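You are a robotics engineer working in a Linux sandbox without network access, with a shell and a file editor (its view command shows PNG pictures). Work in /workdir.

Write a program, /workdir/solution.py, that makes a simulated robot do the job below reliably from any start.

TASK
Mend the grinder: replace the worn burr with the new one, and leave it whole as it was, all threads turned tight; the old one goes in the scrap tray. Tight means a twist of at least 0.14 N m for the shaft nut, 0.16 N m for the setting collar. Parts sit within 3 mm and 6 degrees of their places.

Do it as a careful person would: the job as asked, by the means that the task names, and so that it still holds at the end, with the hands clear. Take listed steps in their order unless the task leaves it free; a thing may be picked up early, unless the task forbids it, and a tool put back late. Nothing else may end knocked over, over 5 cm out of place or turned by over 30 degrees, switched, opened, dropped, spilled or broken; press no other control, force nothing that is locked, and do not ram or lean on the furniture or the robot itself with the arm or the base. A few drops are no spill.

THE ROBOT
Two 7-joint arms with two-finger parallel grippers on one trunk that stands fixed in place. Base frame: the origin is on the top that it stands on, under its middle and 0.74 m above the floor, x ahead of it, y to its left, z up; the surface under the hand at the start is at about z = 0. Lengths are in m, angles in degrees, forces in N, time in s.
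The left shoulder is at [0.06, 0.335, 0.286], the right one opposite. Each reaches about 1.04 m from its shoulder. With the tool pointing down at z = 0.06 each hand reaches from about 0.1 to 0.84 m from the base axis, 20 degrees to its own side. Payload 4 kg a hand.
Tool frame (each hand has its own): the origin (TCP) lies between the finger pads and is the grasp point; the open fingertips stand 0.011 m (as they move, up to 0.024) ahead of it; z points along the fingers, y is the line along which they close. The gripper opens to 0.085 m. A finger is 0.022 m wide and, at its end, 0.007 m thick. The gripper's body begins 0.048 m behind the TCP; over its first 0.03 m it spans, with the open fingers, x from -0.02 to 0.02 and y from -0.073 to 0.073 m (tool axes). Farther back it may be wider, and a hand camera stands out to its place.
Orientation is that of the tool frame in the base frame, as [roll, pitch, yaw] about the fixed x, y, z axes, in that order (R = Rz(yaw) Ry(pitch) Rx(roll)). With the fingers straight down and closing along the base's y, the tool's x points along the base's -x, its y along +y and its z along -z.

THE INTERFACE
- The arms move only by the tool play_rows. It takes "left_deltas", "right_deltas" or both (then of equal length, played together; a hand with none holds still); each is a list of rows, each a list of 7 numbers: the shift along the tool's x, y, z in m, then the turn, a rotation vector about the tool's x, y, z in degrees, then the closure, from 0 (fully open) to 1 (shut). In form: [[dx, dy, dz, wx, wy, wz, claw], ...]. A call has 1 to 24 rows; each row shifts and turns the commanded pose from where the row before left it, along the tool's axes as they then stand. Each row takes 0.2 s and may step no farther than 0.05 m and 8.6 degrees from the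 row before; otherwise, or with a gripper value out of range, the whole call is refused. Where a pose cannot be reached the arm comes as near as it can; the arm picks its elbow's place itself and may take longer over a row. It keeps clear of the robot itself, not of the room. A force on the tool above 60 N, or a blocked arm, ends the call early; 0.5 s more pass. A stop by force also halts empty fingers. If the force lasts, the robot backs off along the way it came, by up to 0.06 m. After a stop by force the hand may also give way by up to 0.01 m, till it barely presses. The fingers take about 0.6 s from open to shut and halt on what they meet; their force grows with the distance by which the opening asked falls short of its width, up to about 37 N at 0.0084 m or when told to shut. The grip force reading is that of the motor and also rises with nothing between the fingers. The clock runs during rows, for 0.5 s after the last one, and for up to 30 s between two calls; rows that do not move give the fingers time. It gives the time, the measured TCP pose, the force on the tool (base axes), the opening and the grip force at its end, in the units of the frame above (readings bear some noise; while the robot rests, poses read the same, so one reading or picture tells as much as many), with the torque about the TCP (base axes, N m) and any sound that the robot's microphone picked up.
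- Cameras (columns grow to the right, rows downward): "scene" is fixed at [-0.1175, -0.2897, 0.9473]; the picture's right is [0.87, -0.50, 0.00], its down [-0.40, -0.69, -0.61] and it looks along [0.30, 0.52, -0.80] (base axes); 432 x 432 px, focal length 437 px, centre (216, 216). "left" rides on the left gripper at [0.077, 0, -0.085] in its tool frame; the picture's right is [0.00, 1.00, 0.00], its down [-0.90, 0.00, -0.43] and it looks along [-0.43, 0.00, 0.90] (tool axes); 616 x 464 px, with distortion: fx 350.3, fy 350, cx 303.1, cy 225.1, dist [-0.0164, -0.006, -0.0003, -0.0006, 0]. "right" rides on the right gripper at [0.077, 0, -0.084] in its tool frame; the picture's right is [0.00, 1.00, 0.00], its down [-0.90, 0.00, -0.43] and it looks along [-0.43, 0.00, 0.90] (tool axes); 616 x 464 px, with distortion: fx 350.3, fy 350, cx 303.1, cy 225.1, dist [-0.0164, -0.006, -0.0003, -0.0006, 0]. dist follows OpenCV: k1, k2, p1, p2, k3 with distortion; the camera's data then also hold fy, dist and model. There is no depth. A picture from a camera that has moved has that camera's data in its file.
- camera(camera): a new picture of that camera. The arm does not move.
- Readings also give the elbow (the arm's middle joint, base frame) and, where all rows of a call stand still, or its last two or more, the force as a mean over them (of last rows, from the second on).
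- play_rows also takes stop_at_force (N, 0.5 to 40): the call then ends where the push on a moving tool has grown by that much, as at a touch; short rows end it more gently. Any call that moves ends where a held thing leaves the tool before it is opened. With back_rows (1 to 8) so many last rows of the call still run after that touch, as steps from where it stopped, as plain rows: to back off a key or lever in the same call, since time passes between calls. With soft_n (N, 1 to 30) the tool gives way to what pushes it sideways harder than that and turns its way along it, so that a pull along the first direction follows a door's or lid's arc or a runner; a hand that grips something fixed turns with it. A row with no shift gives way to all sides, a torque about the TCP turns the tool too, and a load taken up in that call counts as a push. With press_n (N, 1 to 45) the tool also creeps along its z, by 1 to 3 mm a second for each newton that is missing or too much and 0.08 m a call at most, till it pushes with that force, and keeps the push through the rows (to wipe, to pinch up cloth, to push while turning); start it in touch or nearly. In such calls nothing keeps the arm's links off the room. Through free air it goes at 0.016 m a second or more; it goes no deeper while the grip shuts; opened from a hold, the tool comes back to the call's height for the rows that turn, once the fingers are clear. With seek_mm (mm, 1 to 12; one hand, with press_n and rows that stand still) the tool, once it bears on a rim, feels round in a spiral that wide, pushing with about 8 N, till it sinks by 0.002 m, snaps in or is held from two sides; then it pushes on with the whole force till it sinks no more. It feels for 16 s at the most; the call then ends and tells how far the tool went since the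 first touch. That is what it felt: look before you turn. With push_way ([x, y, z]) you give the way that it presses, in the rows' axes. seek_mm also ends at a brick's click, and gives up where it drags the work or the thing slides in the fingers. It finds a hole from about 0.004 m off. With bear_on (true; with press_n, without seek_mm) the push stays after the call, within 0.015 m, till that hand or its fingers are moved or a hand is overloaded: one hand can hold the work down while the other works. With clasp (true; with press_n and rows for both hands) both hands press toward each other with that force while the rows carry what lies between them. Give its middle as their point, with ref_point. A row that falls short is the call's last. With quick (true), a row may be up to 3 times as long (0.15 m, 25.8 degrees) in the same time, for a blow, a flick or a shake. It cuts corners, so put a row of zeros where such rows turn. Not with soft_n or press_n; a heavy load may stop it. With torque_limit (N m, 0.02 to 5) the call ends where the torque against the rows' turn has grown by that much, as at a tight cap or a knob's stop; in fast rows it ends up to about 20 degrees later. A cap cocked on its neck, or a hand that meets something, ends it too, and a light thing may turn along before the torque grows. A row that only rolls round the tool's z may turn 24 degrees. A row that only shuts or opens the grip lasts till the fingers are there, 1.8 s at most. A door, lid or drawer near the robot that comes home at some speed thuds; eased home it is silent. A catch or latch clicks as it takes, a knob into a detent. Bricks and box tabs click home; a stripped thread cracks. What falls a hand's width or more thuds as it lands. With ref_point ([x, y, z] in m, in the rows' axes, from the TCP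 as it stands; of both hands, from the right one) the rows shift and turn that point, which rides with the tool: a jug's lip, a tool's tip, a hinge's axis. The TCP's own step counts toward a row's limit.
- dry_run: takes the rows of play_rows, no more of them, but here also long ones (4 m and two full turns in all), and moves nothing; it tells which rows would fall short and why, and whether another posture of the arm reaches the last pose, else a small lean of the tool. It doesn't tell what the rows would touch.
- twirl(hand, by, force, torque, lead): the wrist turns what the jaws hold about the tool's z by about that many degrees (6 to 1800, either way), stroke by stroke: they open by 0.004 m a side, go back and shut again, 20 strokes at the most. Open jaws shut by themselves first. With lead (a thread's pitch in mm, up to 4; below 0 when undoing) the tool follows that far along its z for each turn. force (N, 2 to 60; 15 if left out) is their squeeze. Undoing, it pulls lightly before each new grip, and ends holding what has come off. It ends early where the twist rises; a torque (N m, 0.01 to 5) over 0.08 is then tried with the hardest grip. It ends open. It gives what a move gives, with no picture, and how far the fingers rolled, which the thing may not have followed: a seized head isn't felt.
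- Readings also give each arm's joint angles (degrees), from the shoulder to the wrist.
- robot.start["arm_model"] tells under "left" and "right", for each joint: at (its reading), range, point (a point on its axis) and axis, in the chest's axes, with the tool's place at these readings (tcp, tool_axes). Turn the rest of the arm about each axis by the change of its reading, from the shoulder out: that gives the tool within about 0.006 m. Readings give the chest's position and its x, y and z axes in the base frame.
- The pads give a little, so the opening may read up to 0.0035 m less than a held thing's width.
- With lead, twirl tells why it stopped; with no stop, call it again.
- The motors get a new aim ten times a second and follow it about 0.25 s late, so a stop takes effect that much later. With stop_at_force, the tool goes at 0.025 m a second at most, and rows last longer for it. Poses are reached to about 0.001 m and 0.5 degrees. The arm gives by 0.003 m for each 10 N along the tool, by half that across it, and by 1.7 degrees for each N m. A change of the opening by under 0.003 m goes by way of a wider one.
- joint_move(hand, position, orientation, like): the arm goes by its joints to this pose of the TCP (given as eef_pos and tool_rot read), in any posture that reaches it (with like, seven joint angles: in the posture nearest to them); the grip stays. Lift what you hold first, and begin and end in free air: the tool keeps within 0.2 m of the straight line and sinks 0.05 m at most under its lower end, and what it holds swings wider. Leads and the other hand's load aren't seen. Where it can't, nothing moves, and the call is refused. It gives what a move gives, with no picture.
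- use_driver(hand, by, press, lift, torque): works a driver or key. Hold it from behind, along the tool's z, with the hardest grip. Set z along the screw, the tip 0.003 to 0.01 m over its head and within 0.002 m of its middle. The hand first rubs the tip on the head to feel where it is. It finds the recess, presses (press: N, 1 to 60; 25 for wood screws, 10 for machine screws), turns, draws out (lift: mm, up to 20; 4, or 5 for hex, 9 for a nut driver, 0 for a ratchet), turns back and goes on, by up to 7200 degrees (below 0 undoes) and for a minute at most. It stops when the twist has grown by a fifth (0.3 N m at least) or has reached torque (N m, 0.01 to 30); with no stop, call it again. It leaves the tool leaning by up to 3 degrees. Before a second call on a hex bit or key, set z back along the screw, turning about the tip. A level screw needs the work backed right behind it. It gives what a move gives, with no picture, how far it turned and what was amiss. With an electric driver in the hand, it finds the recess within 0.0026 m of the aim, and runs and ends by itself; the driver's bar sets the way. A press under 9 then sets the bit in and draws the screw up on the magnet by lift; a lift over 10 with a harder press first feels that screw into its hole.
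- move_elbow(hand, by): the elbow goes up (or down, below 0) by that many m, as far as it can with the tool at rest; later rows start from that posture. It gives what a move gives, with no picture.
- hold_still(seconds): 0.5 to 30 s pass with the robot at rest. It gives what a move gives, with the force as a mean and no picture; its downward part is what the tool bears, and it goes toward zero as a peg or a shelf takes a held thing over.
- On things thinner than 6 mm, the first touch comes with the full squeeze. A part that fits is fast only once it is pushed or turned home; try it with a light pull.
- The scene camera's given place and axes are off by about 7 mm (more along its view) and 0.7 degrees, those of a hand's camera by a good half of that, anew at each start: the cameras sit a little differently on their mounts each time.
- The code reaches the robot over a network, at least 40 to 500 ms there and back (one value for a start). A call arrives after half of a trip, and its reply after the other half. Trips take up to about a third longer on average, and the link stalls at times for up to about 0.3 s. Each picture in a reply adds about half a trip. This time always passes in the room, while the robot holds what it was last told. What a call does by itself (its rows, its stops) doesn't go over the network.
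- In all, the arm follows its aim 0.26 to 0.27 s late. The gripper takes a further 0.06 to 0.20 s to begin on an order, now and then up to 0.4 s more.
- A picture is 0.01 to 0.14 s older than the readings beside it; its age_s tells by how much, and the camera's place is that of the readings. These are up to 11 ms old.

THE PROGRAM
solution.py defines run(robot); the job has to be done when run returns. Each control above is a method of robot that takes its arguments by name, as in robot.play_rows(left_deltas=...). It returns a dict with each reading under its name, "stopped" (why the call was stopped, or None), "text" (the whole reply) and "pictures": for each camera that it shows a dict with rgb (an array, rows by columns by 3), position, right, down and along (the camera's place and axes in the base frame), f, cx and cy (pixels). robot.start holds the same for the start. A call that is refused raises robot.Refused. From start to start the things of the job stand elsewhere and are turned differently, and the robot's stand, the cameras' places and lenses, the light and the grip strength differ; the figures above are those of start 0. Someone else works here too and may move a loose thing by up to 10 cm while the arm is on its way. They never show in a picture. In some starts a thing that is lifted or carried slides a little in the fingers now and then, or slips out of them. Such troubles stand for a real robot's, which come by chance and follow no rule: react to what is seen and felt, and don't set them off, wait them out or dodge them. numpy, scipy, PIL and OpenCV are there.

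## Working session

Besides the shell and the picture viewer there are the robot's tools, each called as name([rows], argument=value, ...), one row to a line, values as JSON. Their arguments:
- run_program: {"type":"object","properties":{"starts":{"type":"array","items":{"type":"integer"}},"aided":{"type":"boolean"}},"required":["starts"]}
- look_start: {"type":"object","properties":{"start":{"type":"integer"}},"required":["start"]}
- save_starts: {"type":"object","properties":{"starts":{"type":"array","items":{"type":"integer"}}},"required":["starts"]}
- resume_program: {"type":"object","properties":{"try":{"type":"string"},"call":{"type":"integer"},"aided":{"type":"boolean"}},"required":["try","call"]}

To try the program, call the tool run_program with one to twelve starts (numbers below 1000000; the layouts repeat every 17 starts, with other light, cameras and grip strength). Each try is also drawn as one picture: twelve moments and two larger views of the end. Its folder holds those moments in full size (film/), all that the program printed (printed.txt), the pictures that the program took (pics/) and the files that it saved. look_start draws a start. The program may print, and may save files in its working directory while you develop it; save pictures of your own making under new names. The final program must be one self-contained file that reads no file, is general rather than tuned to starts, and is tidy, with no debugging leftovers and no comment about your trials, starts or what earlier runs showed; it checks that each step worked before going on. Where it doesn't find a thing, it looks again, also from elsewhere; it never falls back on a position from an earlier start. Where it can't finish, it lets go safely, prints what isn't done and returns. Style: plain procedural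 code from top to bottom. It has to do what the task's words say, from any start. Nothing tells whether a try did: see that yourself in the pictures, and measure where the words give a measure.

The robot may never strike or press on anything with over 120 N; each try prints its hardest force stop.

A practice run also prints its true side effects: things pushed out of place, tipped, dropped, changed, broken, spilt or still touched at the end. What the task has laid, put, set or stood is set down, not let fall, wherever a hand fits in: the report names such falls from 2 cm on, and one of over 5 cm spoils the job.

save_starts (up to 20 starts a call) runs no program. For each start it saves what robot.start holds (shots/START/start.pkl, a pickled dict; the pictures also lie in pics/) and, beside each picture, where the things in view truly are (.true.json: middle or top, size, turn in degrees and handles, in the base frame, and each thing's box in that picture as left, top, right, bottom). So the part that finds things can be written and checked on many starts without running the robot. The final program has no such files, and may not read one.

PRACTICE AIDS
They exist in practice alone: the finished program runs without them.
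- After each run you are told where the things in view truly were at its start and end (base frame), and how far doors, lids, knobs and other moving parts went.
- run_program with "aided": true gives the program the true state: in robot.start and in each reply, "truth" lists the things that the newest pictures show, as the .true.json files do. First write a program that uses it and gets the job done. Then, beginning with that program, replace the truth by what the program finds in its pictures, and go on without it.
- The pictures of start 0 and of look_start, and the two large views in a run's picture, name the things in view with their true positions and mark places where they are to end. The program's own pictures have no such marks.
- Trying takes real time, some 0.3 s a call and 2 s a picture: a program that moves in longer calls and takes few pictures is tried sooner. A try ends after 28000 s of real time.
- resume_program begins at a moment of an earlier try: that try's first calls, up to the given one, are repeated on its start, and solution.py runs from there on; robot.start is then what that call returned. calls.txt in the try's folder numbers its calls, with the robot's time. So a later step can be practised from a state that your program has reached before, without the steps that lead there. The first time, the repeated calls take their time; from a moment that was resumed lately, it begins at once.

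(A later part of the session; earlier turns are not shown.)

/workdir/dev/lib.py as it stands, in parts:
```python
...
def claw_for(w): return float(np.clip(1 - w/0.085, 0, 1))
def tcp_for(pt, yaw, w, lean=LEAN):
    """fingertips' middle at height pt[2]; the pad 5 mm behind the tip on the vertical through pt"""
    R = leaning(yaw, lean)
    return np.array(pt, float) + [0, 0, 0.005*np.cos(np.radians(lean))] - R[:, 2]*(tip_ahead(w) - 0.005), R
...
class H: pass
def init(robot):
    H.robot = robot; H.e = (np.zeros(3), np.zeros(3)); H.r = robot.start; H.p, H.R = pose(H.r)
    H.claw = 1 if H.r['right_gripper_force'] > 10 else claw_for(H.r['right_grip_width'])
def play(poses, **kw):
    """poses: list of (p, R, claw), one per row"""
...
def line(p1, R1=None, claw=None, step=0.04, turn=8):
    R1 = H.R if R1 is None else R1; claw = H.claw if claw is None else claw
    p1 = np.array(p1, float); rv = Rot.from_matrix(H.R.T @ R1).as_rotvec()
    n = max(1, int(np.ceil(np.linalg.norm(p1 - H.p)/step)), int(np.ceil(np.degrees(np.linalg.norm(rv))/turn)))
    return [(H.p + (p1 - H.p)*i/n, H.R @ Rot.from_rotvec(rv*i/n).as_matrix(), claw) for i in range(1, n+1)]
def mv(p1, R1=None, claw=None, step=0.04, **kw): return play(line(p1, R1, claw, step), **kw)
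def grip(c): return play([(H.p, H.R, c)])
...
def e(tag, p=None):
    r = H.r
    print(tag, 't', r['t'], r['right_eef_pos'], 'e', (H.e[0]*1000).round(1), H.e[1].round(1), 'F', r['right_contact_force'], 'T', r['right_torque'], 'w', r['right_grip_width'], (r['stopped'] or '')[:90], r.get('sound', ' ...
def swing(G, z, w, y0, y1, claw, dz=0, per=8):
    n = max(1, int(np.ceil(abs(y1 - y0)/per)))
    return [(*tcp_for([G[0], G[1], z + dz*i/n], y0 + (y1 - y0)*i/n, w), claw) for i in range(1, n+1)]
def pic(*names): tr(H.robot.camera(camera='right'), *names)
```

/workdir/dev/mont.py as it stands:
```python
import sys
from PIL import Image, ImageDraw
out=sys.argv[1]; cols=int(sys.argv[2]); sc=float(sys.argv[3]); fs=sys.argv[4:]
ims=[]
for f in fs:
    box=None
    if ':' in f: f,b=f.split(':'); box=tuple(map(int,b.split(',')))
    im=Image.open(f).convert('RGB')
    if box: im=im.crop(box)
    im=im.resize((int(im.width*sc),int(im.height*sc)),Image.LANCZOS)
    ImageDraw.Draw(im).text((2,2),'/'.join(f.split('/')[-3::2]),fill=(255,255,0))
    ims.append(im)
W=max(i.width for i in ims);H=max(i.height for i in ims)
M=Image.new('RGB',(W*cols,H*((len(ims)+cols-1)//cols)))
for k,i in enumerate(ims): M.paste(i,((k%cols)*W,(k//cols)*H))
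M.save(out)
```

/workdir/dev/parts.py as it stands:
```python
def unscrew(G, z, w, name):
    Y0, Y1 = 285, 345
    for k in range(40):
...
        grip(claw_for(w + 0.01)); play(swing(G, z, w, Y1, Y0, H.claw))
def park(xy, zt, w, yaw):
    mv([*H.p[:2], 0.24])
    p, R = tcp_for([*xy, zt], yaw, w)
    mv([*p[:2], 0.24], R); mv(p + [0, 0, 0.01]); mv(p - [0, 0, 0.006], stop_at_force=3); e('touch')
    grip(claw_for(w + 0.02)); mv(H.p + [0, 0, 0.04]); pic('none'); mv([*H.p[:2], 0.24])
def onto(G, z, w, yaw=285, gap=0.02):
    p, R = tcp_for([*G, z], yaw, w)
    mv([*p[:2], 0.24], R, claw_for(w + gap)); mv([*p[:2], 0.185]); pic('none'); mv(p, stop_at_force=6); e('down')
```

resume_program(try="010_start0", call=125, aided=true)

```text
start 0: the program ran to its end; ended at 238 s after 49 calls; force stops 0; side effects: gr nut is still touched; picture: runs/011_start0/film.png
truly, at the start (base frame, m): new burr middle [0.043, 0.11, 0.013], turned -110.0 degrees; bean throat middle [0.164, 0.23, 0.137], turned -90.0 degrees; shaft nut middle [0.164, 0.23, 0.136], turned -90.0 degrees; setting collar middle [0.164, 0.23, 0.112], turned -90.0 degrees; scrap top [0.197, -0.072, 0.004], turned -87.0 degrees; grinder leaflet middle [0.358, 0.356, 0.133], turned -80.0 degrees; scrap tray middle [0.197, -0.072, 0.014], turned -87.0 degrees
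truly, at the end (base frame, m): new burr middle [0.043, 0.11, 0.013], turned -110.0 degrees; feed worm middle [0.164, 0.23, 0.124], turned -90.0 degrees; grinding ring middle [0.164, 0.23, 0.106], turned -90.0 degrees; shaft nut middle [0.164, 0.23, 0.136], turned -60.0 degrees; setting collar middle [0.164, 0.23, 0.114], turned -94.0 degrees; worn burr middle [0.164, 0.23, 0.105], turned -90.0 degrees; scrap top [0.197, -0.072, 0.004], turned -87.0 degrees; grinder leaflet middle [0.358, 0.356, 0.133], turned -80.0 degrees; scrap tray middle [0.197, -0.072, 0.014], turned -87.0 degrees
[-0.  -0.1  0. ] F [-0.7, -2.3, -14.9] T [0.06, -0.05, -0.01] w 0.0593  
up t 213.4 [0.1671, 0.234, 0.2017] e [-0.   0.1 -5.4] [-0.  -0.1  0. ] F [0.1, 0.3, 0.2] T [0.03, 0.01, 0.04] w 0.0 stopped in row 5 (right hand): the held thing left the tool; the commanded pose is now the 
    TRUE grinding ring [0.164, 0.23, 0.106] -90.0 0
touch t 219.5 [0.3299, -0.0137, 0.0299] e [-0.9 -0.8 -0.9] [-0.1  0.1  0. ] F [-0.4, -0.1, 0.8] T [0.01, -0.01, -0.01] w 0.0  
down t 228.8 [0.1641, 0.2264, 0.1564] e [-0.8 -0.3 -0.2] [-0.  0.  0.] F [0.9, 0.1, -0.6] T [0.01, 0.01, -0.04] w 0.0393  
nut t 230.0 [0.1651, 0.2265, 0.1577] e [ 0.6 -0.1  1.1] [ 0.1  0.  -0. ] F [1.9, 0.5, 2.4] T [0.03, 0.02, -0.04] w 0.0199  
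    TRUE shaft nut [0.164, 0.23, 0.136] -90.0 0
  288 t 230.9 [0.1653, 0.2266, 0.1577] e [ 0.3 -0.2  1.1] [ 0.  -0.  -0.4] F [0.7, 1.1, 2.9] T [0.02, -0.03, -0.1] w 0.0199  
    TRUE shaft nut [0.164, 0.23, 0.136] -88.0 0
  291 t 231.7 [0.1655, 0.2266, 0.1577] e [ 0.3 -0.2  1.1] [ 0.1  0.  -0.2] F [0.9, -0.1, 4.4] T [-0.04, 0.08, -0.08] w 0.0199  
    TRUE shaft nut [0.164, 0.23, 0.136] -84.0 0
  294 t 232.5 [0.1655, 0.2266, 0.1577] e [ 0.1 -0.3  1.1] [ 0.1  0.1 -0.1] F [0.4, 0.1, 5.0] T [-0.05, 0.07, -0.06] w 0.0199  
    TRUE shaft nut [0.164, 0.23, 0.136] -81.0 0
  297 t 233.3 [0.1657, 0.2267, 0.1577] e [ 0.2 -0.3  1.1] [ 0.   0.1 -0.2] F [0.5, -3.6, 4.4] T [0.03, -0.01, -0.1] w 0.0199  
    TRUE shaft nut [0.164, 0.23, 0.136] -78.0 0
  300 t 234.1 [0.1658, 0.2268, 0.1578] e [ 0.1 -0.3  1.2] [ 0.1  0.  -0.2] F [0.9, -0.4, 4.9] T [-0.05, -0.02, -0.04] w 0.0199  
    TRUE shaft nut [0.164, 0.23, 0.136] -76.0 0
  303 t 234.9 [0.166, 0.2269, 0.1578] e [ 0.2 -0.3  1.2] [0.  0.1 0. ] F [0.8, -1.7, 4.1] T [0.02, -0.02, -0.04] w 0.0199  
    TRUE shaft nut [0.164, 0.23, 0.136] -72.0 0
  306 t 235.7 [0.166, 0.2269, 0.1576] e [ 0.  -0.4  1. ] [ 0.   0.1 -0.3] F [2.0, 0.2, 2.3] T [0.03, -0.09, -0.03] w 0.0199  
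    TRUE shaft nut [0.164, 0.23, 0.136] -70.0 0
  309 t 236.6 [0.1662, 0.2271, 0.1576] e [ 0.1 -0.3  1. ] [-0.1  0.   0.3] F [0.5, -0.9, 4.3] T [0.0, 0.08, 0.01] w 0.0199  
    TRUE shaft nut [0.164, 0.23, 0.136] -66.0 0
  312 t 237.4 [0.1663, 0.2272, 0.1576] e [ 0.  -0.3  1. ] [-0.1  0.   0.1] F [-0.2, -1.1, 2.8] T [0.0, -0.03, -0.03] w 0.0199  
    TRUE shaft nut [0.164, 0.23, 0.136] -63.0 0
  315 t 238.2 [0.1664, 0.2273, 0.1576] e [ 0.  -0.3  1. ] [-0.1 -0.  -0.1] F [0.2, -1.8, 3.3] T [0.05, 0.0, 0.02] w 0.0199  
    TRUE shaft nut [0.164, 0.23, 0.136] -60.0 0
```

```bash
cd /workdir; cat runs/011*/printed.txt | cut -c1-175 | head -42
```

```text
pull 0 t 184.8 [0.1622, 0.2306, 0.1286] e [-2.6  0.7 -0.5] [0.5 0.  0. ] F [-1.8, 1.6, 1.3] T [0.28, -0.01, 0.03] w 0.0593  
    TRUE setting collar [0.164, 0.23, 0.114] -86.0 0
  pull more t 185.6 [0.1622, 0.2306, 0.1286] e [-1.7  0.5 -2.1] [ 0.5 -0.   0. ] F [-1.6, 3.2, -2.8] T [0.3, -0.04, 0.01] w 0.0593  
up t 187.4 [0.1643, 0.2302, 0.1801] e [-1.7  0.5 -2.1] [ 0.5 -0.   0. ] F [-0.3, -0.1, 2.0] T [0.0, -0.03, 0.02] w 0.0001 stopped in row 6 (right hand): the held thing left th
    TRUE setting collar [0.164, 0.23, 0.114] -96.0 0
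touch t 195.7 [0.3331, -0.1899, 0.0255] e [ 0.1 -0.6 -0.1] [ 0. -0.  0.] F [0.6, -0.5, 1.8] T [-0.02, -0.01, -0.03] w 0.0001 stopped in row 1 (right hand): the force on the to
down t 207.5 [0.1655, 0.2271, 0.1285] e [ 0.7 -0.  -0.3] [ 0.  -0.  -0.1] F [0.5, -0.8, -0.2] T [-0.04, -0.04, -0.02] w 0.0649  
ring t 209.0 [0.165, 0.2268, 0.1286] e [-0.  -0.4 -0.1] [-0.   0.   0.1] F [0.1, -0.2, 0.5] T [-0.03, -0.01, 0.01] w 0.0593  
    TRUE grinding ring [0.164, 0.23, 0.106] -90.0 0
up t 209.9 [0.165, 0.2268, 0.1286] e [-0.  -0.2 -2. ] [-0.  0.  0.] F [0.7, 1.2, -4.9] T [0.08, 0.01, 0.02] w 0.0593  
up t 210.7 [0.165, 0.2269, 0.1286] e [ 0.   0.1 -3.8] [0.  0.1 0.1] F [-0.2, -1.1, -9.2] T [0.09, 0.0, -0.02] w 0.0593  
up t 211.5 [0.165, 0.2269, 0.1286] e [-0.   0.1 -5.4] [-0.  -0.1  0. ] F [-0.7, -2.3, -14.9] T [0.06, -0.05, -0.01] w 0.0593  
up t 213.4 [0.1671, 0.234, 0.2017] e [-0.   0.1 -5.4] [-0.  -0.1  0. ] F [0.1, 0.3, 0.2] T [0.03, 0.01, 0.04] w 0.0 stopped in row 5 (right hand): the held thing left the tool
    TRUE grinding ring [0.164, 0.23, 0.106] -90.0 0
touch t 219.5 [0.3299, -0.0137, 0.0299] e [-0.9 -0.8 -0.9] [-0.1  0.1  0. ] F [-0.4, -0.1, 0.8] T [0.01, -0.01, -0.01] w 0.0  
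down t 228.8 [0.1641, 0.2264, 0.1564] e [-0.8 -0.3 -0.2] [-0.  0.  0.] F [0.9, 0.1, -0.6] T [0.01, 0.01, -0.04] w 0.0393  
nut t 230.0 [0.1651, 0.2265, 0.1577] e [ 0.6 -0.1  1.1] [ 0.1  0.  -0. ] F [1.9, 0.5, 2.4] T [0.03, 0.02, -0.04] w 0.0199  
    TRUE shaft nut [0.164, 0.23, 0.136] -90.0 0
  288 t 230.9 [0.1653, 0.2266, 0.1577] e [ 0.3 -0.2  1.1] [ 0.  -0.  -0.4] F [0.7, 1.1, 2.9] T [0.02, -0.03, -0.1] w 0.0199  
    TRUE shaft nut [0.164, 0.23, 0.136] -88.0 0
  291 t 231.7 [0.1655, 0.2266, 0.1577] e [ 0.3 -0.2  1.1] [ 0.1  0.  -0.2] F [0.9, -0.1, 4.4] T [-0.04, 0.08, -0.08] w 0.0199  
    TRUE shaft nut [0.164, 0.23, 0.136] -84.0 0
  294 t 232.5 [0.1655, 0.2266, 0.1577] e [ 0.1 -0.3  1.1] [ 0.1  0.1 -0.1] F [0.4, 0.1, 5.0] T [-0.05, 0.07, -0.06] w 0.0199  
    TRUE shaft nut [0.164, 0.23, 0.136] -81.0 0
  297 t 233.3 [0.1657, 0.2267, 0.1577] e [ 0.2 -0.3  1.1] [ 0.   0.1 -0.2] F [0.5, -3.6, 4.4] T [0.03, -0.01, -0.1] w 0.0199  
    TRUE shaft nut [0.164, 0.23, 0.136] -78.0 0
  300 t 234.1 [0.1658, 0.2268, 0.1578] e [ 0.1 -0.3  1.2] [ 0.1  0.  -0.2] F [0.9, -0.4, 4.9] T [-0.05, -0.02, -0.04] w 0.0199  
    TRUE shaft nut [0.164, 0.23, 0.136] -76.0 0
  303 t 234.9 [0.166, 0.2269, 0.1578] e [ 0.2 -0.3  1.2] [0.  0.1 0. ] F [0.8, -1.7, 4.1] T [0.02, -0.02, -0.04] w 0.0199  
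    TRUE shaft nut [0.164, 0.23, 0.136] -72.0 0
  306 t 235.7 [0.166, 0.2269, 0.1576] e [ 0.  -0.4  1. ] [ 0.   0.1 -0.3] F [2.0, 0.2, 2.3] T [0.03, -0.09, -0.03] w 0.0199  
    TRUE shaft nut [0.164, 0.23, 0.136] -70.0 0
  309 t 236.6 [0.1662, 0.2271, 0.1576] e [ 0.1 -0.3  1. ] [-0.1  0.   0.3] F [0.5, -0.9, 4.3] T [0.0, 0.08, 0.01] w 0.0199  
    TRUE shaft nut [0.164, 0.23, 0.136] -66.0 0
  312 t 237.4 [0.1663, 0.2272, 0.1576] e [ 0.  -0.3  1. ] [-0.1  0.   0.1] F [-0.2, -1.1, 2.8] T [0.0, -0.03, -0.03] w 0.0199  
    TRUE shaft nut [0.164, 0.23, 0.136] -63.0 0
  315 t 238.2 [0.1664, 0.2273, 0.1576] e [ 0.  -0.3  1. ] [-0.1 -0.  -0.1] F [0.2, -1.8, 3.3] T [0.05, 0.0, 0.02] w 0.0199  
    TRUE shaft nut [0.164, 0.23, 0.136] -60.0 0
```

```bash
cd /workdir; python3 - <<'EOF'
s=open('dev/parts.py').read()
a=s.index('def unscrew'); b=s.index('def park')
s=s[:a]+'''def unscrew(G, z, w, name):
    Y0, Y1 = 285, 345
    for k in range(40):
        grip(1); z0 = H.r['right_eef_pos'][2]
        play(swing(G, z, w, Y0, Y1, 1, 0.0005)); e(f'stroke {k}')
        mv(H.p + [0, 0, 0.006], stop_at_force=4)
        print('     rise', round(H.r['right_eef_pos'][2] - z0, 4), bool(H.r['stopped']), H.r['right_contact_force'], [(t['centre'][2], t['yaw']) for t in H.r['truth'] if t['name'] == name])
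        if not H.r['stopped'] and H.r['right_eef_pos'][2] - z0 > 0.004: return True
        grip(claw_for(w + 0.01)); play(swing(G, z, w, Y1, Y0, H.claw))
'''+s[b:]
open('dev/parts.py','w').write(s)
EOF
cat > dev/e1.py <<'EOF'
def run(robot):
    init(robot); G = (0.164, 0.23)
    mv(*tcp_for([*G, 0.106], 285, 0.059)); mv(*tcp_for([*G, 0.106], 285, 0.059))
    if not unscrew(G, 0.106, 0.059, 'setting collar'): return
    mv(H.p + [0, 0, 0.06], step=0.01); e('up'); pic('setting collar')
    park((0.33, -0.19), 0.106 - 0.098, 0.059, 345)
    onto(G, 0.107, 0.044); grip(1); e('ring'); pic('grinding ring')
    mv(H.p + [0, 0, 0.05], stop_at_force=8); e('up'); pic('grinding ring')
    if H.r['stopped']: return
    park((0.33, -0.01), 0.107 - 0.092, 0.044, 285)
    onto(G, 0.1325, 0.019); grip(1); e('nut'); pic('shaft nut')
EOF
cat dev/lib.py dev/parts.py dev/e1.py > solution.py
```

```text
(no output)
```

resume_program(try="010_start0", call=125, aided=true)

```text
start 0: the program ran to its end; ended at 329 s after 97 calls; force stops 0; side effects: gr nut is still touched; picture: runs/012_start0/film.png
truly, at the start (base frame, m): new burr middle [0.043, 0.11, 0.013], turned -110.0 degrees; bean throat middle [0.164, 0.23, 0.137], turned -90.0 degrees; shaft nut middle [0.164, 0.23, 0.136], turned -90.0 degrees; setting collar middle [0.164, 0.23, 0.112], turned -90.0 degrees; scrap top [0.197, -0.072, 0.004], turned -87.0 degrees; grinder leaflet middle [0.358, 0.356, 0.133], turned -80.0 degrees; scrap tray middle [0.197, -0.072, 0.014], turned -87.0 degrees
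truly, at the end (base frame, m): new burr middle [0.043, 0.11, 0.013], turned -110.0 degrees; feed worm middle [0.164, 0.23, 0.124], turned -90.0 degrees; shaft nut middle [0.164, 0.23, 0.136], turned -90.0 degrees; setting collar middle [0.331, -0.189, 0.018], turned -86.0 degrees; worn burr middle [0.164, 0.23, 0.105], turned -90.0 degrees; scrap top [0.197, -0.072, 0.004], turned -87.0 degrees; grinder leaflet middle [0.358, 0.356, 0.133], turned -80.0 degrees; scrap tray middle [0.197, -0.072, 0.014], turned -87.0 degrees
 -0.2] [(0.116, -85.0)]
stroke 7 t 244.0 [0.1665, 0.2294, 0.1255] e [ 0.1  0.  -0. ] [-0.1 -0.1 -0.1] F [0.2, 0.2, 0.1] T [0.02, -0.01, 0.03] w 0.0584  
     rise 0.0 True [0.1, -0.2, 0.1] [(0.116, -25.0)]
stroke 8 t 252.8 [0.1671, 0.2292, 0.126] e [ 0.7 -0.2  0.5] [-0.2 -0.   0. ] F [1.5, -0.3, -0.7] T [-0.02, 0.02, -0.03] w 0.0588  
     rise 0.0004 True [1.2, 0.0, 0.0] [(0.117, 34.0)]
stroke 9 t 261.4 [0.1664, 0.2293, 0.1259] e [ 0.  -0.1  0.4] [-0.1  0.1  0. ] F [0.7, -0.4, 3.1] T [0.03, -0.04, -0.04] w 0.0594  
     rise 0.0001 True [0.7, 0.8, 0.4] [(0.117, 94.0)]
stroke 10 t 269.7 [0.1665, 0.2291, 0.1254] e [ 0.1 -0.3 -0.1] [ 0.1 -0.2  0.2] F [0.2, 0.0, 0.2] T [-0.02, 0.03, -0.02] w 0.0581  
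     rise 0.0 True [-0.6, 1.5, 0.5] [(0.117, 154.0)]
stroke 11 t 277.6 [0.167, 0.2292, 0.1257] e [ 0.6 -0.2  0.2] [ 0.2 -0.1  0.2] F [0.8, 0.4, 0.4] T [0.02, 0.0, -0.03] w 0.0588  
     rise 0.0002 True [0.4, 0.4, 0.4] [(0.118, -145.0)]
stroke 12 t 286.3 [0.1663, 0.2292, 0.1261] e [-0.1 -0.2  0.6] [-0.1 -0.2  0. ] F [-2.0, 2.3, 0.4] T [0.04, -0.02, 0.04] w 0.0593  
     rise 0.0057 False [0.5, 0.1, 0.7] [(0.123, -86.0)]
up t 288.9 [0.1671, 0.2289, 0.192] e [ 0.5 -0.1  0.5] [-0.  -0.1  0. ] F [-0.1, -0.8, -0.4] T [0.0, -0.01, -0.01] w 0.0593  
    TRUE setting collar [0.165, 0.229, 0.184] -86.0 0
touch t 296.5 [0.3325, -0.1899, 0.026] e [-0.1  1.1 -1.1] [-0.  0.  0.] F [-0.8, -1.2, 0.9] T [0.0, 0.03, 0.03] w 0.0593 stopped in row 1 (right hand): the force on the tool changed by as much as was asked; the  
down t 307.2 [0.1643, 0.2273, 0.13] e [-0.5  0.2  1.2] [0. 0. 0.] F [0.3, -0.3, 0.3] T [0.0, -0.04, 0.0] w 0.0641  
ring t 308.9 [0.1645, 0.227, 0.1303] e [-0.1 -0.2  1. ] [0.2 0.1 0. ] F [-0.7, 0.4, 0.6] T [-0.05, 0.02, 0.03] w 0.0437  
    TRUE grinding ring [0.164, 0.23, 0.106] -90.0 1
up t 311.6 [0.1644, 0.227, 0.1804] e [-0.2 -0.1  0.8] [ 0.1 -0.   0. ] F [0.5, 0.7, -2.0] T [-0.01, 0.01, 0.04] w 0.0437  
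    TRUE grinding ring [0.164, 0.23, 0.156] -90.0 1
touch t 317.8 [0.331, -0.0126, 0.0383] e [ 0.5  0.6 -0.7] [-0.   0.1  0. ] F [-0.5, -0.3, -2.1] T [-0.05, 0.03, 0.03] w 0.0437 stopped in row 1 (right hand): the force on the tool changed by as much as was asked; the  
down t 328.3 [0.1649, 0.2279, 0.1568] e [0.  1.2 0.2] [ 0.1 -0.  -0. ] F [-0.1, 0.1, 0.3] T [-0.01, -0.02, 0.01] w 0.0386  
nut t 329.3 [0.1645, 0.2278, 0.1568] e [-0.4  0.6  0.2] [0.  0.1 0. ] F [-1.4, 0.0, 0.6] T [0.01, 0.04, 0.01] w 0.0198  
    TRUE shaft nut [0.164, 0.23, 0.136] -90.0 0
```

```bash
cd /workdir; cat > dev/e1.py <<'EOF'
def run(robot):
    init(robot); G = (0.164, 0.23)
    if not unscrew(G, 0.1325, 0.020, 'shaft nut'): return
    mv(H.p + [0, 0, 0.04], step=0.01); e('up'); pic('shaft nut')
    park((0.40, -0.05), 0.001, 0.02, 345)
    onto(G, 0.1198, 0.022); grip(1); e('worm'); pic('feed worm')
    mv(H.p + [0, 0, 0.04], stop_at_force=8); e('up'); pic('feed worm')
    if H.r['stopped']: return
    park((0.40, -0.13), 0.002, 0.022, 285)
    onto(G, 0.1105, 0.018); grip(1); e('burr'); pic('worn burr')
    mv(H.p + [0, 0, 0.065], stop_at_force=8); e('up'); pic('worn burr')
    if H.r['stopped']: return
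    park((0.197, -0.072), 0.1105 - 0.092 + 0.004, 0.018, 285)
    p, R = tcp_for([0.043, 0.11, 0.0185], 345, 0.018)
    mv([*p[:2], 0.24], R, claw_for(0.045)); mv([*p[:2], 0.09]); pic()
EOF
cat dev/lib.py dev/parts.py dev/e1.py > solution.py; tail -2 runs/012*/calls.txt
```

```text
221 329.3 s play_rows
222 329.4 s camera
```

resume_program(try="012_start0", call=221, aided=true)

```text
start 0: the program ran to its end; ended at 619 s after 193 calls; force stops 0; side effects: none; picture: runs/013_start0/film.png
truly, at the start (base frame, m): new burr middle [0.043, 0.11, 0.013], turned -110.0 degrees; bean throat middle [0.164, 0.23, 0.137], turned -90.0 degrees; shaft nut middle [0.164, 0.23, 0.136], turned -90.0 degrees; setting collar middle [0.164, 0.23, 0.112], turned -90.0 degrees; scrap top [0.197, -0.072, 0.004], turned -87.0 degrees; grinder leaflet middle [0.358, 0.356, 0.133], turned -80.0 degrees; scrap tray middle [0.197, -0.072, 0.014], turned -87.0 degrees
truly, at the end (base frame, m): new burr middle [0.043, 0.11, 0.013], turned -110.0 degrees; setting collar middle [0.33, -0.188, 0.018], turned -86.0 degrees; worn burr middle [0.197, -0.071, 0.017], turned -90.0 degrees; scrap top [0.197, -0.072, 0.004], turned -87.0 degrees; scrap tray middle [0.197, -0.072, 0.014], turned -87.0 degrees; grinder leaflet middle [0.358, 0.356, 0.133], turned -80.0 degrees
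 e [ 0.3 -0.1 -0.3] [ 0.1 -0.1  0.1] F [0.3, 0.7, -0.7] T [0.07, -0.04, 0.0] w 0.0199  
     rise 0.0 True [1.2, 0.4, -0.1] [(0.14, 142.0)]
stroke 28 t 554.2 [0.1674, 0.2291, 0.157] e [ 0.1 -0.  -0.1] [-0.1  0.   0. ] F [0.7, 1.0, 0.4] T [0.02, -0.01, 0.04] w 0.0192  
     rise 0.0004 True [0.5, -0.1, 0.3] [(0.14, -158.0)]
stroke 29 t 561.8 [0.1674, 0.2285, 0.1571] e [ 0.1 -0.6  0. ] [0.  0.1 0.2] F [0.3, 1.1, -0.5] T [0.04, 0.01, 0.0] w 0.0198  
     rise 0.0062 False [-0.3, -0.5, -0.5] [(0.147, -97.0)]
up t 564.2 [0.1669, 0.2282, 0.2032] e [-0.3 -0.4  0.1] [0. 0. 0.] F [0.3, -0.5, 0.5] T [0.0, 0.03, 0.01] w 0.0198  
    TRUE shaft nut [0.163, 0.229, 0.187] -97.0 0
touch t 570.9 [0.4039, -0.0494, 0.0256] e [0.2 1.4 0.1] [ 0.  -0.1 -0.1] F [-0.3, 0.5, -0.1] T [-0.02, 0.0, 0.02] w 0.0198 stopped in row 1 (right hand): the force on the tool changed by as much as was asked; the  
down t 580.7 [0.165, 0.2265, 0.1441] e [ 0.1 -0.3  0.3] [ 0.2 -0.   0.1] F [-0.1, 0.4, 0.3] T [0.01, -0.04, 0.01] w 0.0418  
worm t 581.9 [0.1651, 0.2264, 0.1438] e [ 0.2 -0.2 -0.1] [ 0.  -0.1  0. ] F [0.3, 0.3, -0.5] T [-0.02, -0.01, 0.0] w 0.0213  
    TRUE feed worm [0.164, 0.23, 0.124] -90.0 0
up t 584.2 [0.1654, 0.2263, 0.1846] e [ 0.4 -0.2  0.7] [-0.  -0.1  0.1] F [-0.2, 0.2, -0.7] T [-0.01, 0.04, 0.02] w 0.0213  
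    TRUE feed worm [0.165, 0.23, 0.164] -90.0 0
touch t 591.2 [0.4002, -0.1335, 0.0265] e [-0.2 -1.2  0. ] [-0.   0.2 -0.2] F [-0.1, -1.4, 0.3] T [0.01, 0.01, -0.02] w 0.0213 stopped in row 1 (right hand): the force on the tool changed by as much as was asked; the  
down t 601.5 [0.1648, 0.2265, 0.134] e [-0.1 -0.2 -0.6] [ 0.  -0.1  0.1] F [0.1, -0.2, 0.2] T [-0.02, 0.01, 0.01] w 0.0385  
burr t 602.8 [0.1648, 0.2266, 0.1343] e [-0.  -0.1 -0. ] [ 0. -0.  0.] F [-0.5, 0.1, 0.9] T [0.02, -0.01, 0.0] w 0.0183  
    TRUE worn burr [0.164, 0.23, 0.105] -90.0 0
up t 606.0 [0.1639, 0.226, 0.1997] e [-1.  -0.6  0.5] [ 0.  -0.   0.1] F [0.5, 0.5, -0.8] T [0.0, 0.01, 0.0] w 0.0183  
    TRUE worn burr [0.163, 0.229, 0.17] -90.0 0
touch t 612.4 [0.1974, -0.0751, 0.0461] e [ 0.4  0.4 -1.7] [ 0.1 -0.1  0. ] F [0.1, -1.4, 1.2] T [0.03, -0.04, 0.0] w 0.0183 stopped in row 1 (right hand): the force on the tool changed by as much as was asked; the  
    TRUE new burr [0.043, 0.11, 0.013] -110.0 0
    TRUE setting collar [0.33, -0.188, 0.018] -86.0 0
    TRUE scrap None -87.0 None
    TRUE scrap tray [0.197, -0.072, 0.014] -87.0 0
    TRUE grinder leaflet [0.358, 0.356, 0.133] -80.0 0
```

```bash
cd /workdir; grep -c rise runs/013*/printed.txt; grep rise runs/013*/printed.txt | awk 'NR%4==1'
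```

```text
30
     rise 0.0001 True [-1.8, 1.5, -0.1] [(0.136, -30.0)]
     rise 0.0002 True [-1.2, 0.3, 0.0] [(0.136, -158.0)]
     rise 0.0002 True [0.2, 0.6, 0.3] [(0.137, 83.0)]
     rise 0.0002 True [1.3, -0.7, 1.0] [(0.138, -37.0)]
     rise 0.0001 True [0.2, 0.2, 0.0] [(0.138, -158.0)]
     rise 0.0 True [0.1, 0.5, -0.4] [(0.139, 82.0)]
     rise 0.0003 True [0.6, -0.7, -0.1] [(0.14, -38.0)]
     rise 0.0004 True [0.5, -0.1, 0.3] [(0.14, -158.0)]
```

```bash
cd /workdir; ls runs/012*/pics/*.png runs/013*/pics/*.png | xargs -n1 basename | tr '\n' ' '; A=($(ls runs/012*/pics/*_right.png)); B=($(ls runs/013*/pics/*_right.png)); L=""; for f in ${A[@]: -8} ${B[@]: -12}; do L="$L $f:158,110,458,410"; done; python3 dev/mont.py pics/m.png 5 1.1 $L
```

```text
232_right.png 240_right.png 244_right.png 248_right.png 250_right.png 257_right.png 262_right.png 265_right.png 425_right.png 432_right.png 436_right.png 439_right.png 441_right.png 449_right.png 453_right.png 456_right.png 458_right.png 465_right.png 469_right.png 
```

View /workdir/pics/m.png

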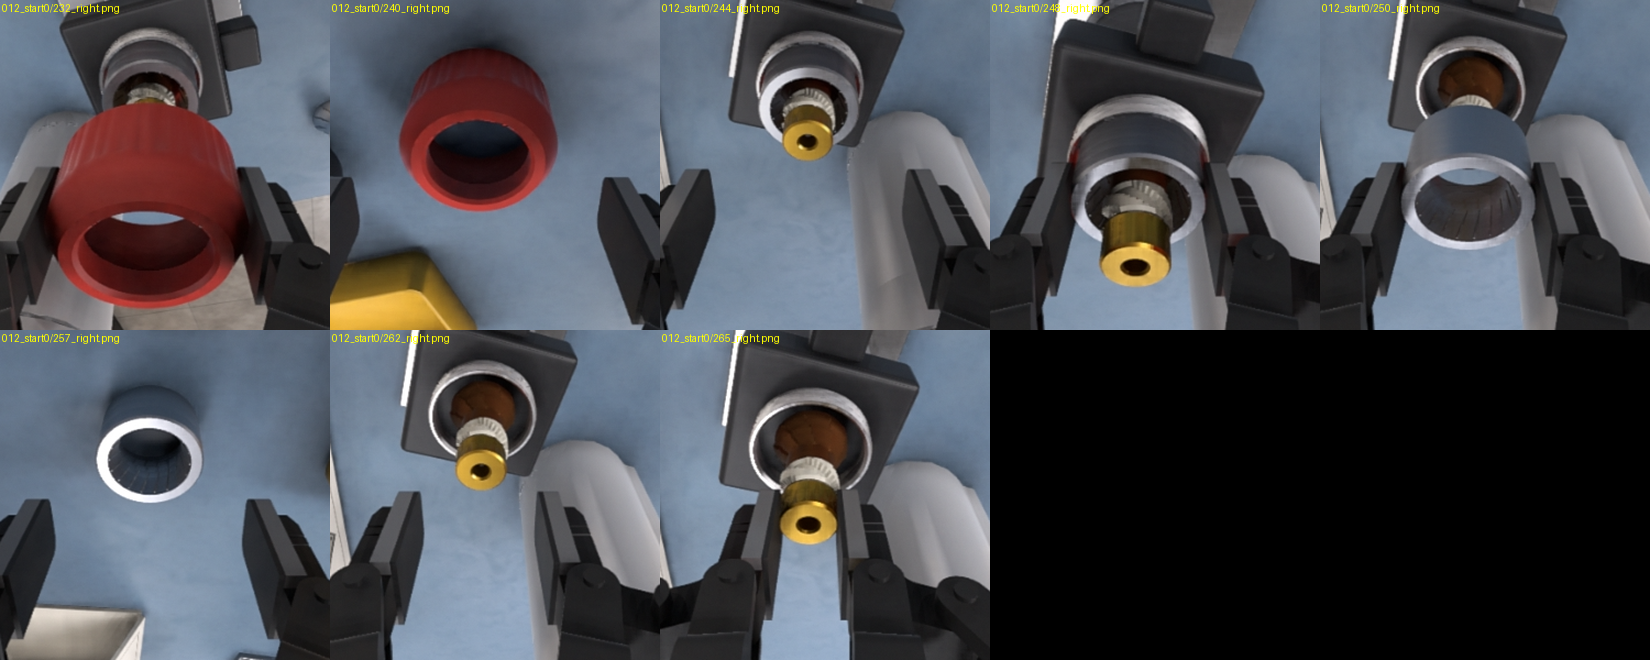

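```bash
cd /workdir; B=($(ls runs/013*/pics/*_right.png)); L=""; for f in ${B[@]: -11:10}; do L="$L $f:193,100,423,340"; done; python3 dev/mont.py pics/m.png 5 1.45 $L; cp ${B[-1]} pics/m2.png
```

```text
(no output)
```

View /workdir/pics/m.png

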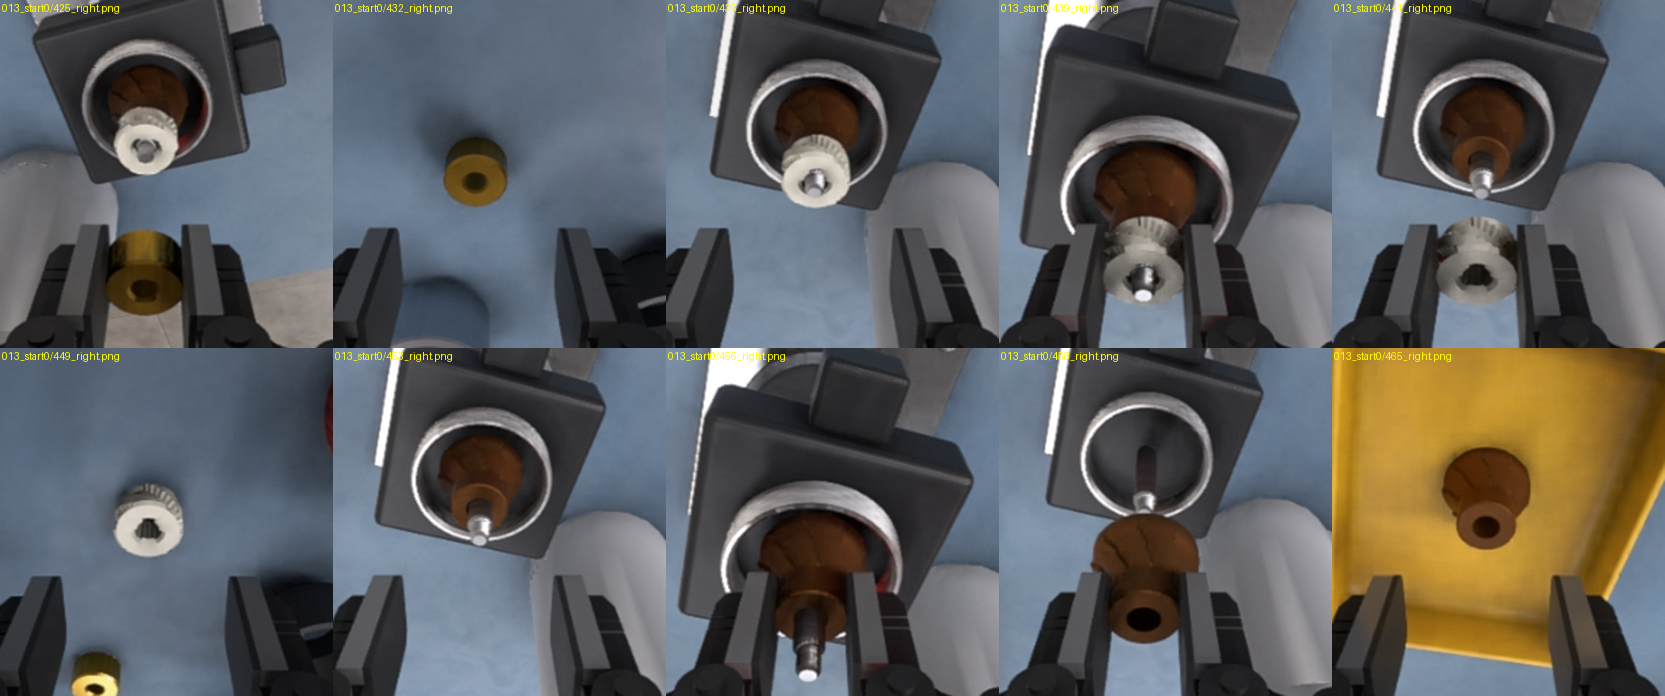

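View /workdir/pics/m2.png

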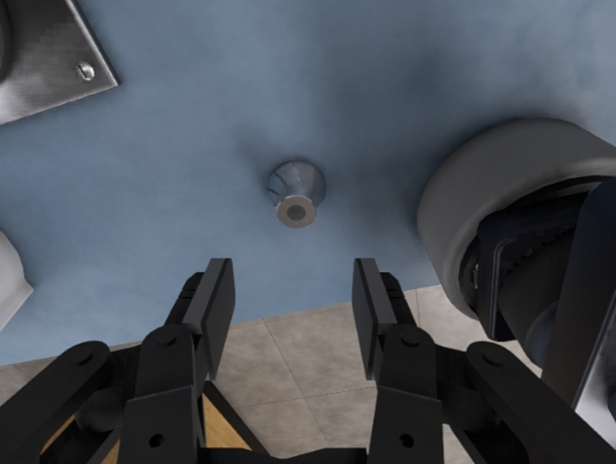

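```bash
cd /workdir; cat >> dev/parts.py <<'EOF'
def T(name): return [(t['centre'], t['yaw'], t['tilt']) for t in H.r.get('truth', []) if t['name'] == name]
def pick(xy, zt, w, yaw, gap=0.02):
    p, R = tcp_for([*xy, zt], yaw, w)
    mv([*H.p[:2], max(H.p[2], 0.22)]); mv([*p[:2], 0.22], R, claw_for(w + gap)); mv(p + [0, 0, 0.04]); pic('none'); mv(p + [0, 0, 0.01]); mv(p); grip(1); e('picked')
    mv([*H.p[:2], 0.23])
def insert(G, zt, w, yaw, name, above, off=(0, 0)):
    G = np.array(G) + off
    p, R = tcp_for([*G, zt], yaw, w)
    mv([*p[:2], 0.23], R); mv(p + [0, 0, above + 0.005]); mv(p + [0, 0, above]); pic('none'); e('over'); print(T(name))
    mv(p - [0, 0, 0.003], stop_at_force=5); e('in'); print('   left', round(H.r['right_eef_pos'][2] - p[2], 4), T(name))
def screw(G, z, w, name, pitch, lim, n=40):
    Y0, Y1 = 345, 285
    for k in range(n):
        grip(1)
        if k < 3: mv(H.p - [0, 0, 0.0015])
        play(swing(G, z - 0.001*(k < 3), w, Y0, Y1, 1, -pitch/6, per=4), torque_limit=lim)
        if H.r['stopped'] or k % 4 == 0 or k < 3: e(f'stroke {k}'); print('    ', T(name))
        if H.r['stopped']: return
        grip(claw_for(w + 0.01)); play(swing(G, z, w, Y1, Y0, H.claw))
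EOF
cat > dev/e1.py <<'EOF'
def run(robot):
    init(robot); G = (0.164, 0.23)
    pick((0.043, 0.11), 0.0185, 0.018, 345)
    insert(G, 0.1105, 0.018, 315, 'new burr', 0.052)
    grip(claw_for(0.04)); print(T('new burr')); 
    pick((0.3998, -0.1305), 0.002, 0.022, 285)
    insert(G, 0.120, 0.022, 285, 'feed worm', 0.026)
    grip(claw_for(0.04)); print(T('feed worm'));
    pick((0.4005, -0.0486), 0.002, 0.020, 345)
    insert(G, 0.137, 0.020, 345, 'shaft nut', 0.012)
    screw(G, 0.137, 0.02, 'shaft nut', 0.001, 0.12, 6)
EOF
cat dev/lib.py dev/parts.py dev/e1.py > solution.py; tail -2 runs/013*/calls.txt
```

```text
413 619.4 s play_rows
414 619.4 s camera
```

resume_program(try="013_start0", call=413, aided=true)

```text
start 0: the program ran to its end; ended at 726 s after 68 calls; force stops 0; side effects: none; picture: runs/014_start0/film.png
truly, at the start (base frame, m): new burr middle [0.043, 0.11, 0.013], turned -110.0 degrees; bean throat middle [0.164, 0.23, 0.137], turned -90.0 degrees; shaft nut middle [0.164, 0.23, 0.136], turned -90.0 degrees; setting collar middle [0.164, 0.23, 0.112], turned -90.0 degrees; scrap top [0.197, -0.072, 0.004], turned -87.0 degrees; grinder leaflet middle [0.358, 0.356, 0.133], turned -80.0 degrees; scrap tray middle [0.197, -0.072, 0.014], turned -87.0 degrees
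truly, at the end (base frame, m): new burr middle [0.164, 0.23, 0.105], turned -141.0 degrees; feed worm middle [0.164, 0.229, 0.124], turned -90.0 degrees; shaft nut middle [0.164, 0.23, 0.139], turned -87.0 degrees; worn burr middle [0.196, -0.071, 0.017], turned -90.0 degrees; scrap top [0.197, -0.072, 0.004], turned -87.0 degrees; grinder leaflet middle [0.358, 0.356, 0.133], turned -80.0 degrees; scrap tray middle [0.197, -0.072, 0.014], turned -87.0 degrees
picked t 627.9 [0.0463, 0.1088, 0.0426] e [ 0.  -0.2  0.2] [ 0. -0. -0.] F [0.2, 1.4, 0.1] T [0.05, 0.02, -0.02] w 0.0193  
over t 634.2 [0.1662, 0.2274, 0.1861] e [-0.2 -0.2 -0.5] [-0.  -0.1 -0.1] F [-0.2, 0.0, 0.0] T [-0.01, 0.0, 0.0] w 0.0193  
[([0.164, 0.23, 0.156], -141.0, 0)]
in t 637.1 [0.1667, 0.2279, 0.1345] e [0.3 0.3 2.9] [ 0.1 -0.1 -0.1] F [-0.2, -0.9, 3.5] T [-0.05, -0.02, -0.01] w 0.0193  
   left -0.0001 [([0.164, 0.231, 0.105], -141.0, 0)]
[([0.164, 0.23, 0.105], -141.0, 0)]
picked t 647.8 [0.4009, -0.1333, 0.0265] e [0.  0.3 0.8] [ 0. -0.  0.] F [-0.2, -0.4, 0.4] T [0.01, -0.01, -0.02] w 0.0211  
over t 654.2 [0.1644, 0.2273, 0.1697] e [-0.5  0.5 -0.3] [0.  0.2 0.1] F [0.1, -0.5, -0.6] T [0.03, -0.02, -0.01] w 0.0211  
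[([0.163, 0.231, 0.15], -90.0, 0)]
in t 656.0 [0.165, 0.2278, 0.1525] e [-0.5  0.5 -0.3] [0.  0.2 0.1] F [0.0, -0.9, -0.5] T [-0.01, 0.03, 0.0] w 0.0211 stopped in row 1 (right hand): the force on the tool changed by as much as was asked; the  
   left 0.0085 [([0.164, 0.231, 0.132], -90.0, 0)]
[([0.164, 0.229, 0.124], -90.0, 0)]
picked t 666.7 [0.4039, -0.0496, 0.0266] e [ 0.  -0.1  0.2] [-0.  -0.1 -0.1] F [0.1, -0.6, 0.2] T [0.0, 0.01, 0.01] w 0.0197  
over t 674.4 [0.1666, 0.2287, 0.1721] e [-0.7 -0.4 -1. ] [-0.2  0.   0. ] F [0.5, -0.5, -1.6] T [-0.05, -0.01, 0.0] w 0.0197  
[([0.163, 0.229, 0.152], -96.0, 0)]
in t 676.0 [0.1669, 0.2294, 0.1609] e [-0.7 -0.4 -1. ] [-0.2  0.   0. ] F [0.0, 0.4, 0.2] T [0.06, 0.02, -0.01] w 0.0197 stopped in row 1 (right hand): the force on the tool changed by as much as was asked; the  
   left -0.0002 [([0.164, 0.23, 0.14], -94.0, 0)]
stroke 0 t 681.2 [0.165, 0.2267, 0.1605] e [ 0.1 -0.   0.6] [0.2 0.1 0.1] F [-2.0, 0.9, 2.5] T [-0.03, 0.01, 0.0] w 0.0192  
     [([0.164, 0.23, 0.14], -149.0, 0)]
stroke 1 t 690.7 [0.165, 0.2268, 0.16] e [0.1 0.1 0.1] [-0.1  0.3 -0. ] F [-0.5, -0.8, 0.5] T [-0.02, 0.02, 0.03] w 0.0194  
     [([0.164, 0.23, 0.14], 150.0, 0)]
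stroke 2 t 699.5 [0.165, 0.2266, 0.1611] e [ 0.1 -0.1  1.2] [0.1 0.1 0.2] F [0.2, -1.0, 3.4] T [-0.05, -0.02, 0.02] w 0.0202  
     [([0.164, 0.23, 0.14], 91.0, 0)]
stroke 4 t 715.1 [0.165, 0.2263, 0.1613] e [ 0.1 -0.4  0.4] [0.3 0.2 0.1] F [-0.9, -0.3, 0.4] T [-0.01, 0.0, 0.01] w 0.0195  
     [([0.164, 0.23, 0.14], -28.0, 0)]
```

```bash
cd /workdir; head -12 runs/014*/printed.txt | cut -c1-200
```

```text
picked t 627.9 [0.0463, 0.1088, 0.0426] e [ 0.  -0.2  0.2] [ 0. -0. -0.] F [0.2, 1.4, 0.1] T [0.05, 0.02, -0.02] w 0.0193  
over t 634.2 [0.1662, 0.2274, 0.1861] e [-0.2 -0.2 -0.5] [-0.  -0.1 -0.1] F [-0.2, 0.0, 0.0] T [-0.01, 0.0, 0.0] w 0.0193  
[([0.164, 0.23, 0.156], -141.0, 0)]
in t 637.1 [0.1667, 0.2279, 0.1345] e [0.3 0.3 2.9] [ 0.1 -0.1 -0.1] F [-0.2, -0.9, 3.5] T [-0.05, -0.02, -0.01] w 0.0193  
   left -0.0001 [([0.164, 0.231, 0.105], -141.0, 0)]
[([0.164, 0.23, 0.105], -141.0, 0)]
picked t 647.8 [0.4009, -0.1333, 0.0265] e [0.  0.3 0.8] [ 0. -0.  0.] F [-0.2, -0.4, 0.4] T [0.01, -0.01, -0.02] w 0.0211  
over t 654.2 [0.1644, 0.2273, 0.1697] e [-0.5  0.5 -0.3] [0.  0.2 0.1] F [0.1, -0.5, -0.6] T [0.03, -0.02, -0.01] w 0.0211  
[([0.163, 0.231, 0.15], -90.0, 0)]
in t 656.0 [0.165, 0.2278, 0.1525] e [-0.5  0.5 -0.3] [0.  0.2 0.1] F [0.0, -0.9, -0.5] T [-0.01, 0.03, 0.0] w 0.0211 stopped in row 1 (right hand): the force on the tool changed by as much as was ask
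   left 0.0085 [([0.164, 0.231, 0.132], -90.0, 0)]
[([0.164, 0.229, 0.124], -90.0, 0)]
```

```bash
cd /workdir; cat > dev/e1.py <<'EOF'
def run(robot):
    init(robot); G = (0.164, 0.23)
    z, w = 0.1325, 0.02
    mv(*tcp_for([*G, z + 0.002], 345, w))
    Y0, Y1 = 345, 285
    for k in range(30):
        zz = max(z, z + 0.002 - k/6*0.001)
        grip(1)
        play(swing(G, zz, w, Y0, Y1, 1, 0, per=4), torque_limit=0.1)
        if H.r['stopped'] or k % 6 == 0: e(f'stroke {k}'); print('    ', T('shaft nut'), H.r['stopped'])
        if H.r['stopped']: break
        grip(claw_for(w + 0.01)); play(swing(G, zz, w, Y1, Y0, H.claw))
    grip(claw_for(w + 0.01)); play(line(*tcp_for([*G, z], Y0, w))); grip(1)
    for y in np.arange(345, 321, -1.5):
        play(swing(G, z, w, y, y - 1.5, 1) + [(*tcp_for([*G, z], y - 1.5, w), 1)]*3); print(y - 1.5, H.r['right_tool_rot'][2], H.r['right_torque'], T('shaft nut'), [l for l in H.r['text'].split('\n') if 'sound' in l or 'hear' in l])
EOF
cat dev/lib.py dev/parts.py dev/e1.py > solution.py; tail -2 runs/014*/calls.txt
```

```text
480 724.3 s play_rows
481 726.5 s play_rows
```

resume_program(try="014_start0", call=481, aided=true)

```text
start 0: the program ran to its end; ended at 945 s after 110 calls; force stops 0; side effects: gr nut is still touched; picture: runs/015_start0/film.png
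truly, at the start (base frame, m): new burr middle [0.043, 0.11, 0.013], turned -110.0 degrees; bean throat middle [0.164, 0.23, 0.137], turned -90.0 degrees; shaft nut middle [0.164, 0.23, 0.136], turned -90.0 degrees; setting collar middle [0.164, 0.23, 0.112], turned -90.0 degrees; scrap top [0.197, -0.072, 0.004], turned -87.0 degrees; grinder leaflet middle [0.358, 0.356, 0.133], turned -80.0 degrees; scrap tray middle [0.197, -0.072, 0.014], turned -87.0 degrees
truly, at the end (base frame, m): new burr middle [0.164, 0.23, 0.105], turned -141.0 degrees; feed worm middle [0.164, 0.23, 0.124], turned -93.0 degrees; shaft nut middle [0.164, 0.23, 0.136], turned -35.0 degrees; worn burr middle [0.196, -0.071, 0.017], turned -90.0 degrees; scrap top [0.197, -0.072, 0.004], turned -87.0 degrees; grinder leaflet middle [0.358, 0.356, 0.133], turned -80.0 degrees; scrap tray middle [0.197, -0.072, 0.014], turned -87.0 degrees
stroke 0 t 733.7 [0.1648, 0.2264, 0.1586] e [-0.1 -0.3  0. ] [ 0.2 -0.  -0.2] F [-1.1, -3.3, 1.0] T [0.02, -0.06, 0.07] w 0.0186  
     [] None
stroke 6 t 783.8 [0.1651, 0.2263, 0.1577] e [ 0.2 -0.4  0.1] [ 0.  -0.  -0.2] F [-1.5, -2.8, 1.7] T [0.02, 0.02, 0.07] w 0.0187  
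     [] None
stroke 12 t 835.7 [0.165, 0.2263, 0.1563] e [ 0.1 -0.4 -0.3] [ 0.1  0.1 -0.1] F [-0.4, 0.1, 1.3] T [0.02, 0.04, -0.04] w 0.019  
     [] None
stroke 18 t 883.5 [0.1651, 0.2263, 0.1569] e [ 0.2 -0.4  0.3] [0.1 0.1 0.1] F [-2.0, -3.4, 3.1] T [-0.03, -0.01, 0.04] w 0.0195  
     [] None
stroke 22 t 918.2 [0.1658, 0.2266, 0.1566] e [0.2 0.3 0.3] [-0.1 -0.  -0.1] F [0.1, -0.3, 1.1] T [0.03, -0.03, -0.06] w 0.0193 stopped in row 13 (right hand): the torque grew by the amount asked; the commanded pose is 
     [] stopped in row 13 (right hand): the torque grew by the amount asked; the commanded pose is now the measured one
343.5 -16.4 [0.06, 0.02, 0.04] [] []
342.0 -18.0 [0.06, 0.03, 0.03] [] []
340.5 -19.3 [-0.07, 0.08, 0.07] [] []
339.0 -20.9 [-0.01, 0.03, 0.03] [] []
337.5 -22.4 [0.07, 0.01, 0.04] [] []
336.0 -23.9 [0.01, 0.04, 0.07] [] []
334.5 -25.3 [-0.01, 0.05, 0.03] [] []
333.0 -26.8 [0.09, 0.0, 0.09] [] []
331.5 -28.5 [0.07, 0.02, 0.07] [] []
330.0 -29.8 [0.01, -0.03, 0.05] [] []
328.5 -31.2 [0.01, 0.02, 0.08] [] []
327.0 -32.9 [0.05, -0.04, 0.12] [] []
325.5 -34.2 [0.07, -0.05, 0.13] [] []
324.0 -36.0 [0.05, -0.05, 0.14] [] []
322.5 -37.3 [0.11, 0.03, 0.13] [] []
321.0 -38.6 [0.03, -0.09, 0.14] [] []
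```

```bash
cd /workdir; cat > dev/e1.py <<'EOF'
def run(robot):
    init(robot); G = (0.164, 0.23); pic('none')
    z, w = 0.1325, 0.02
    for k in range(4):
        grip(claw_for(w + 0.01)); play(line(*tcp_for([*G, z], 345, w))); grip(1)
        for y in np.arange(345, 285, -10):
            play(swing(G, z, w, y, y - 10, 1, per=4) + [(*tcp_for([*G, z], y - 10, w), 1)]*3); print(y - 10, H.r['right_tool_rot'][2], H.r['right_torque'][2], T('shaft nut'), T('feed worm')[0][1], T('new burr')[0][1], [k for k in H.r if k not in robot.start], H.r['right_grip_width'])
EOF
cat dev/lib.py dev/parts.py dev/e1.py > solution.py; tail -1 runs/015*/calls.txt
```

```text
591 945.3 s play_rows
```

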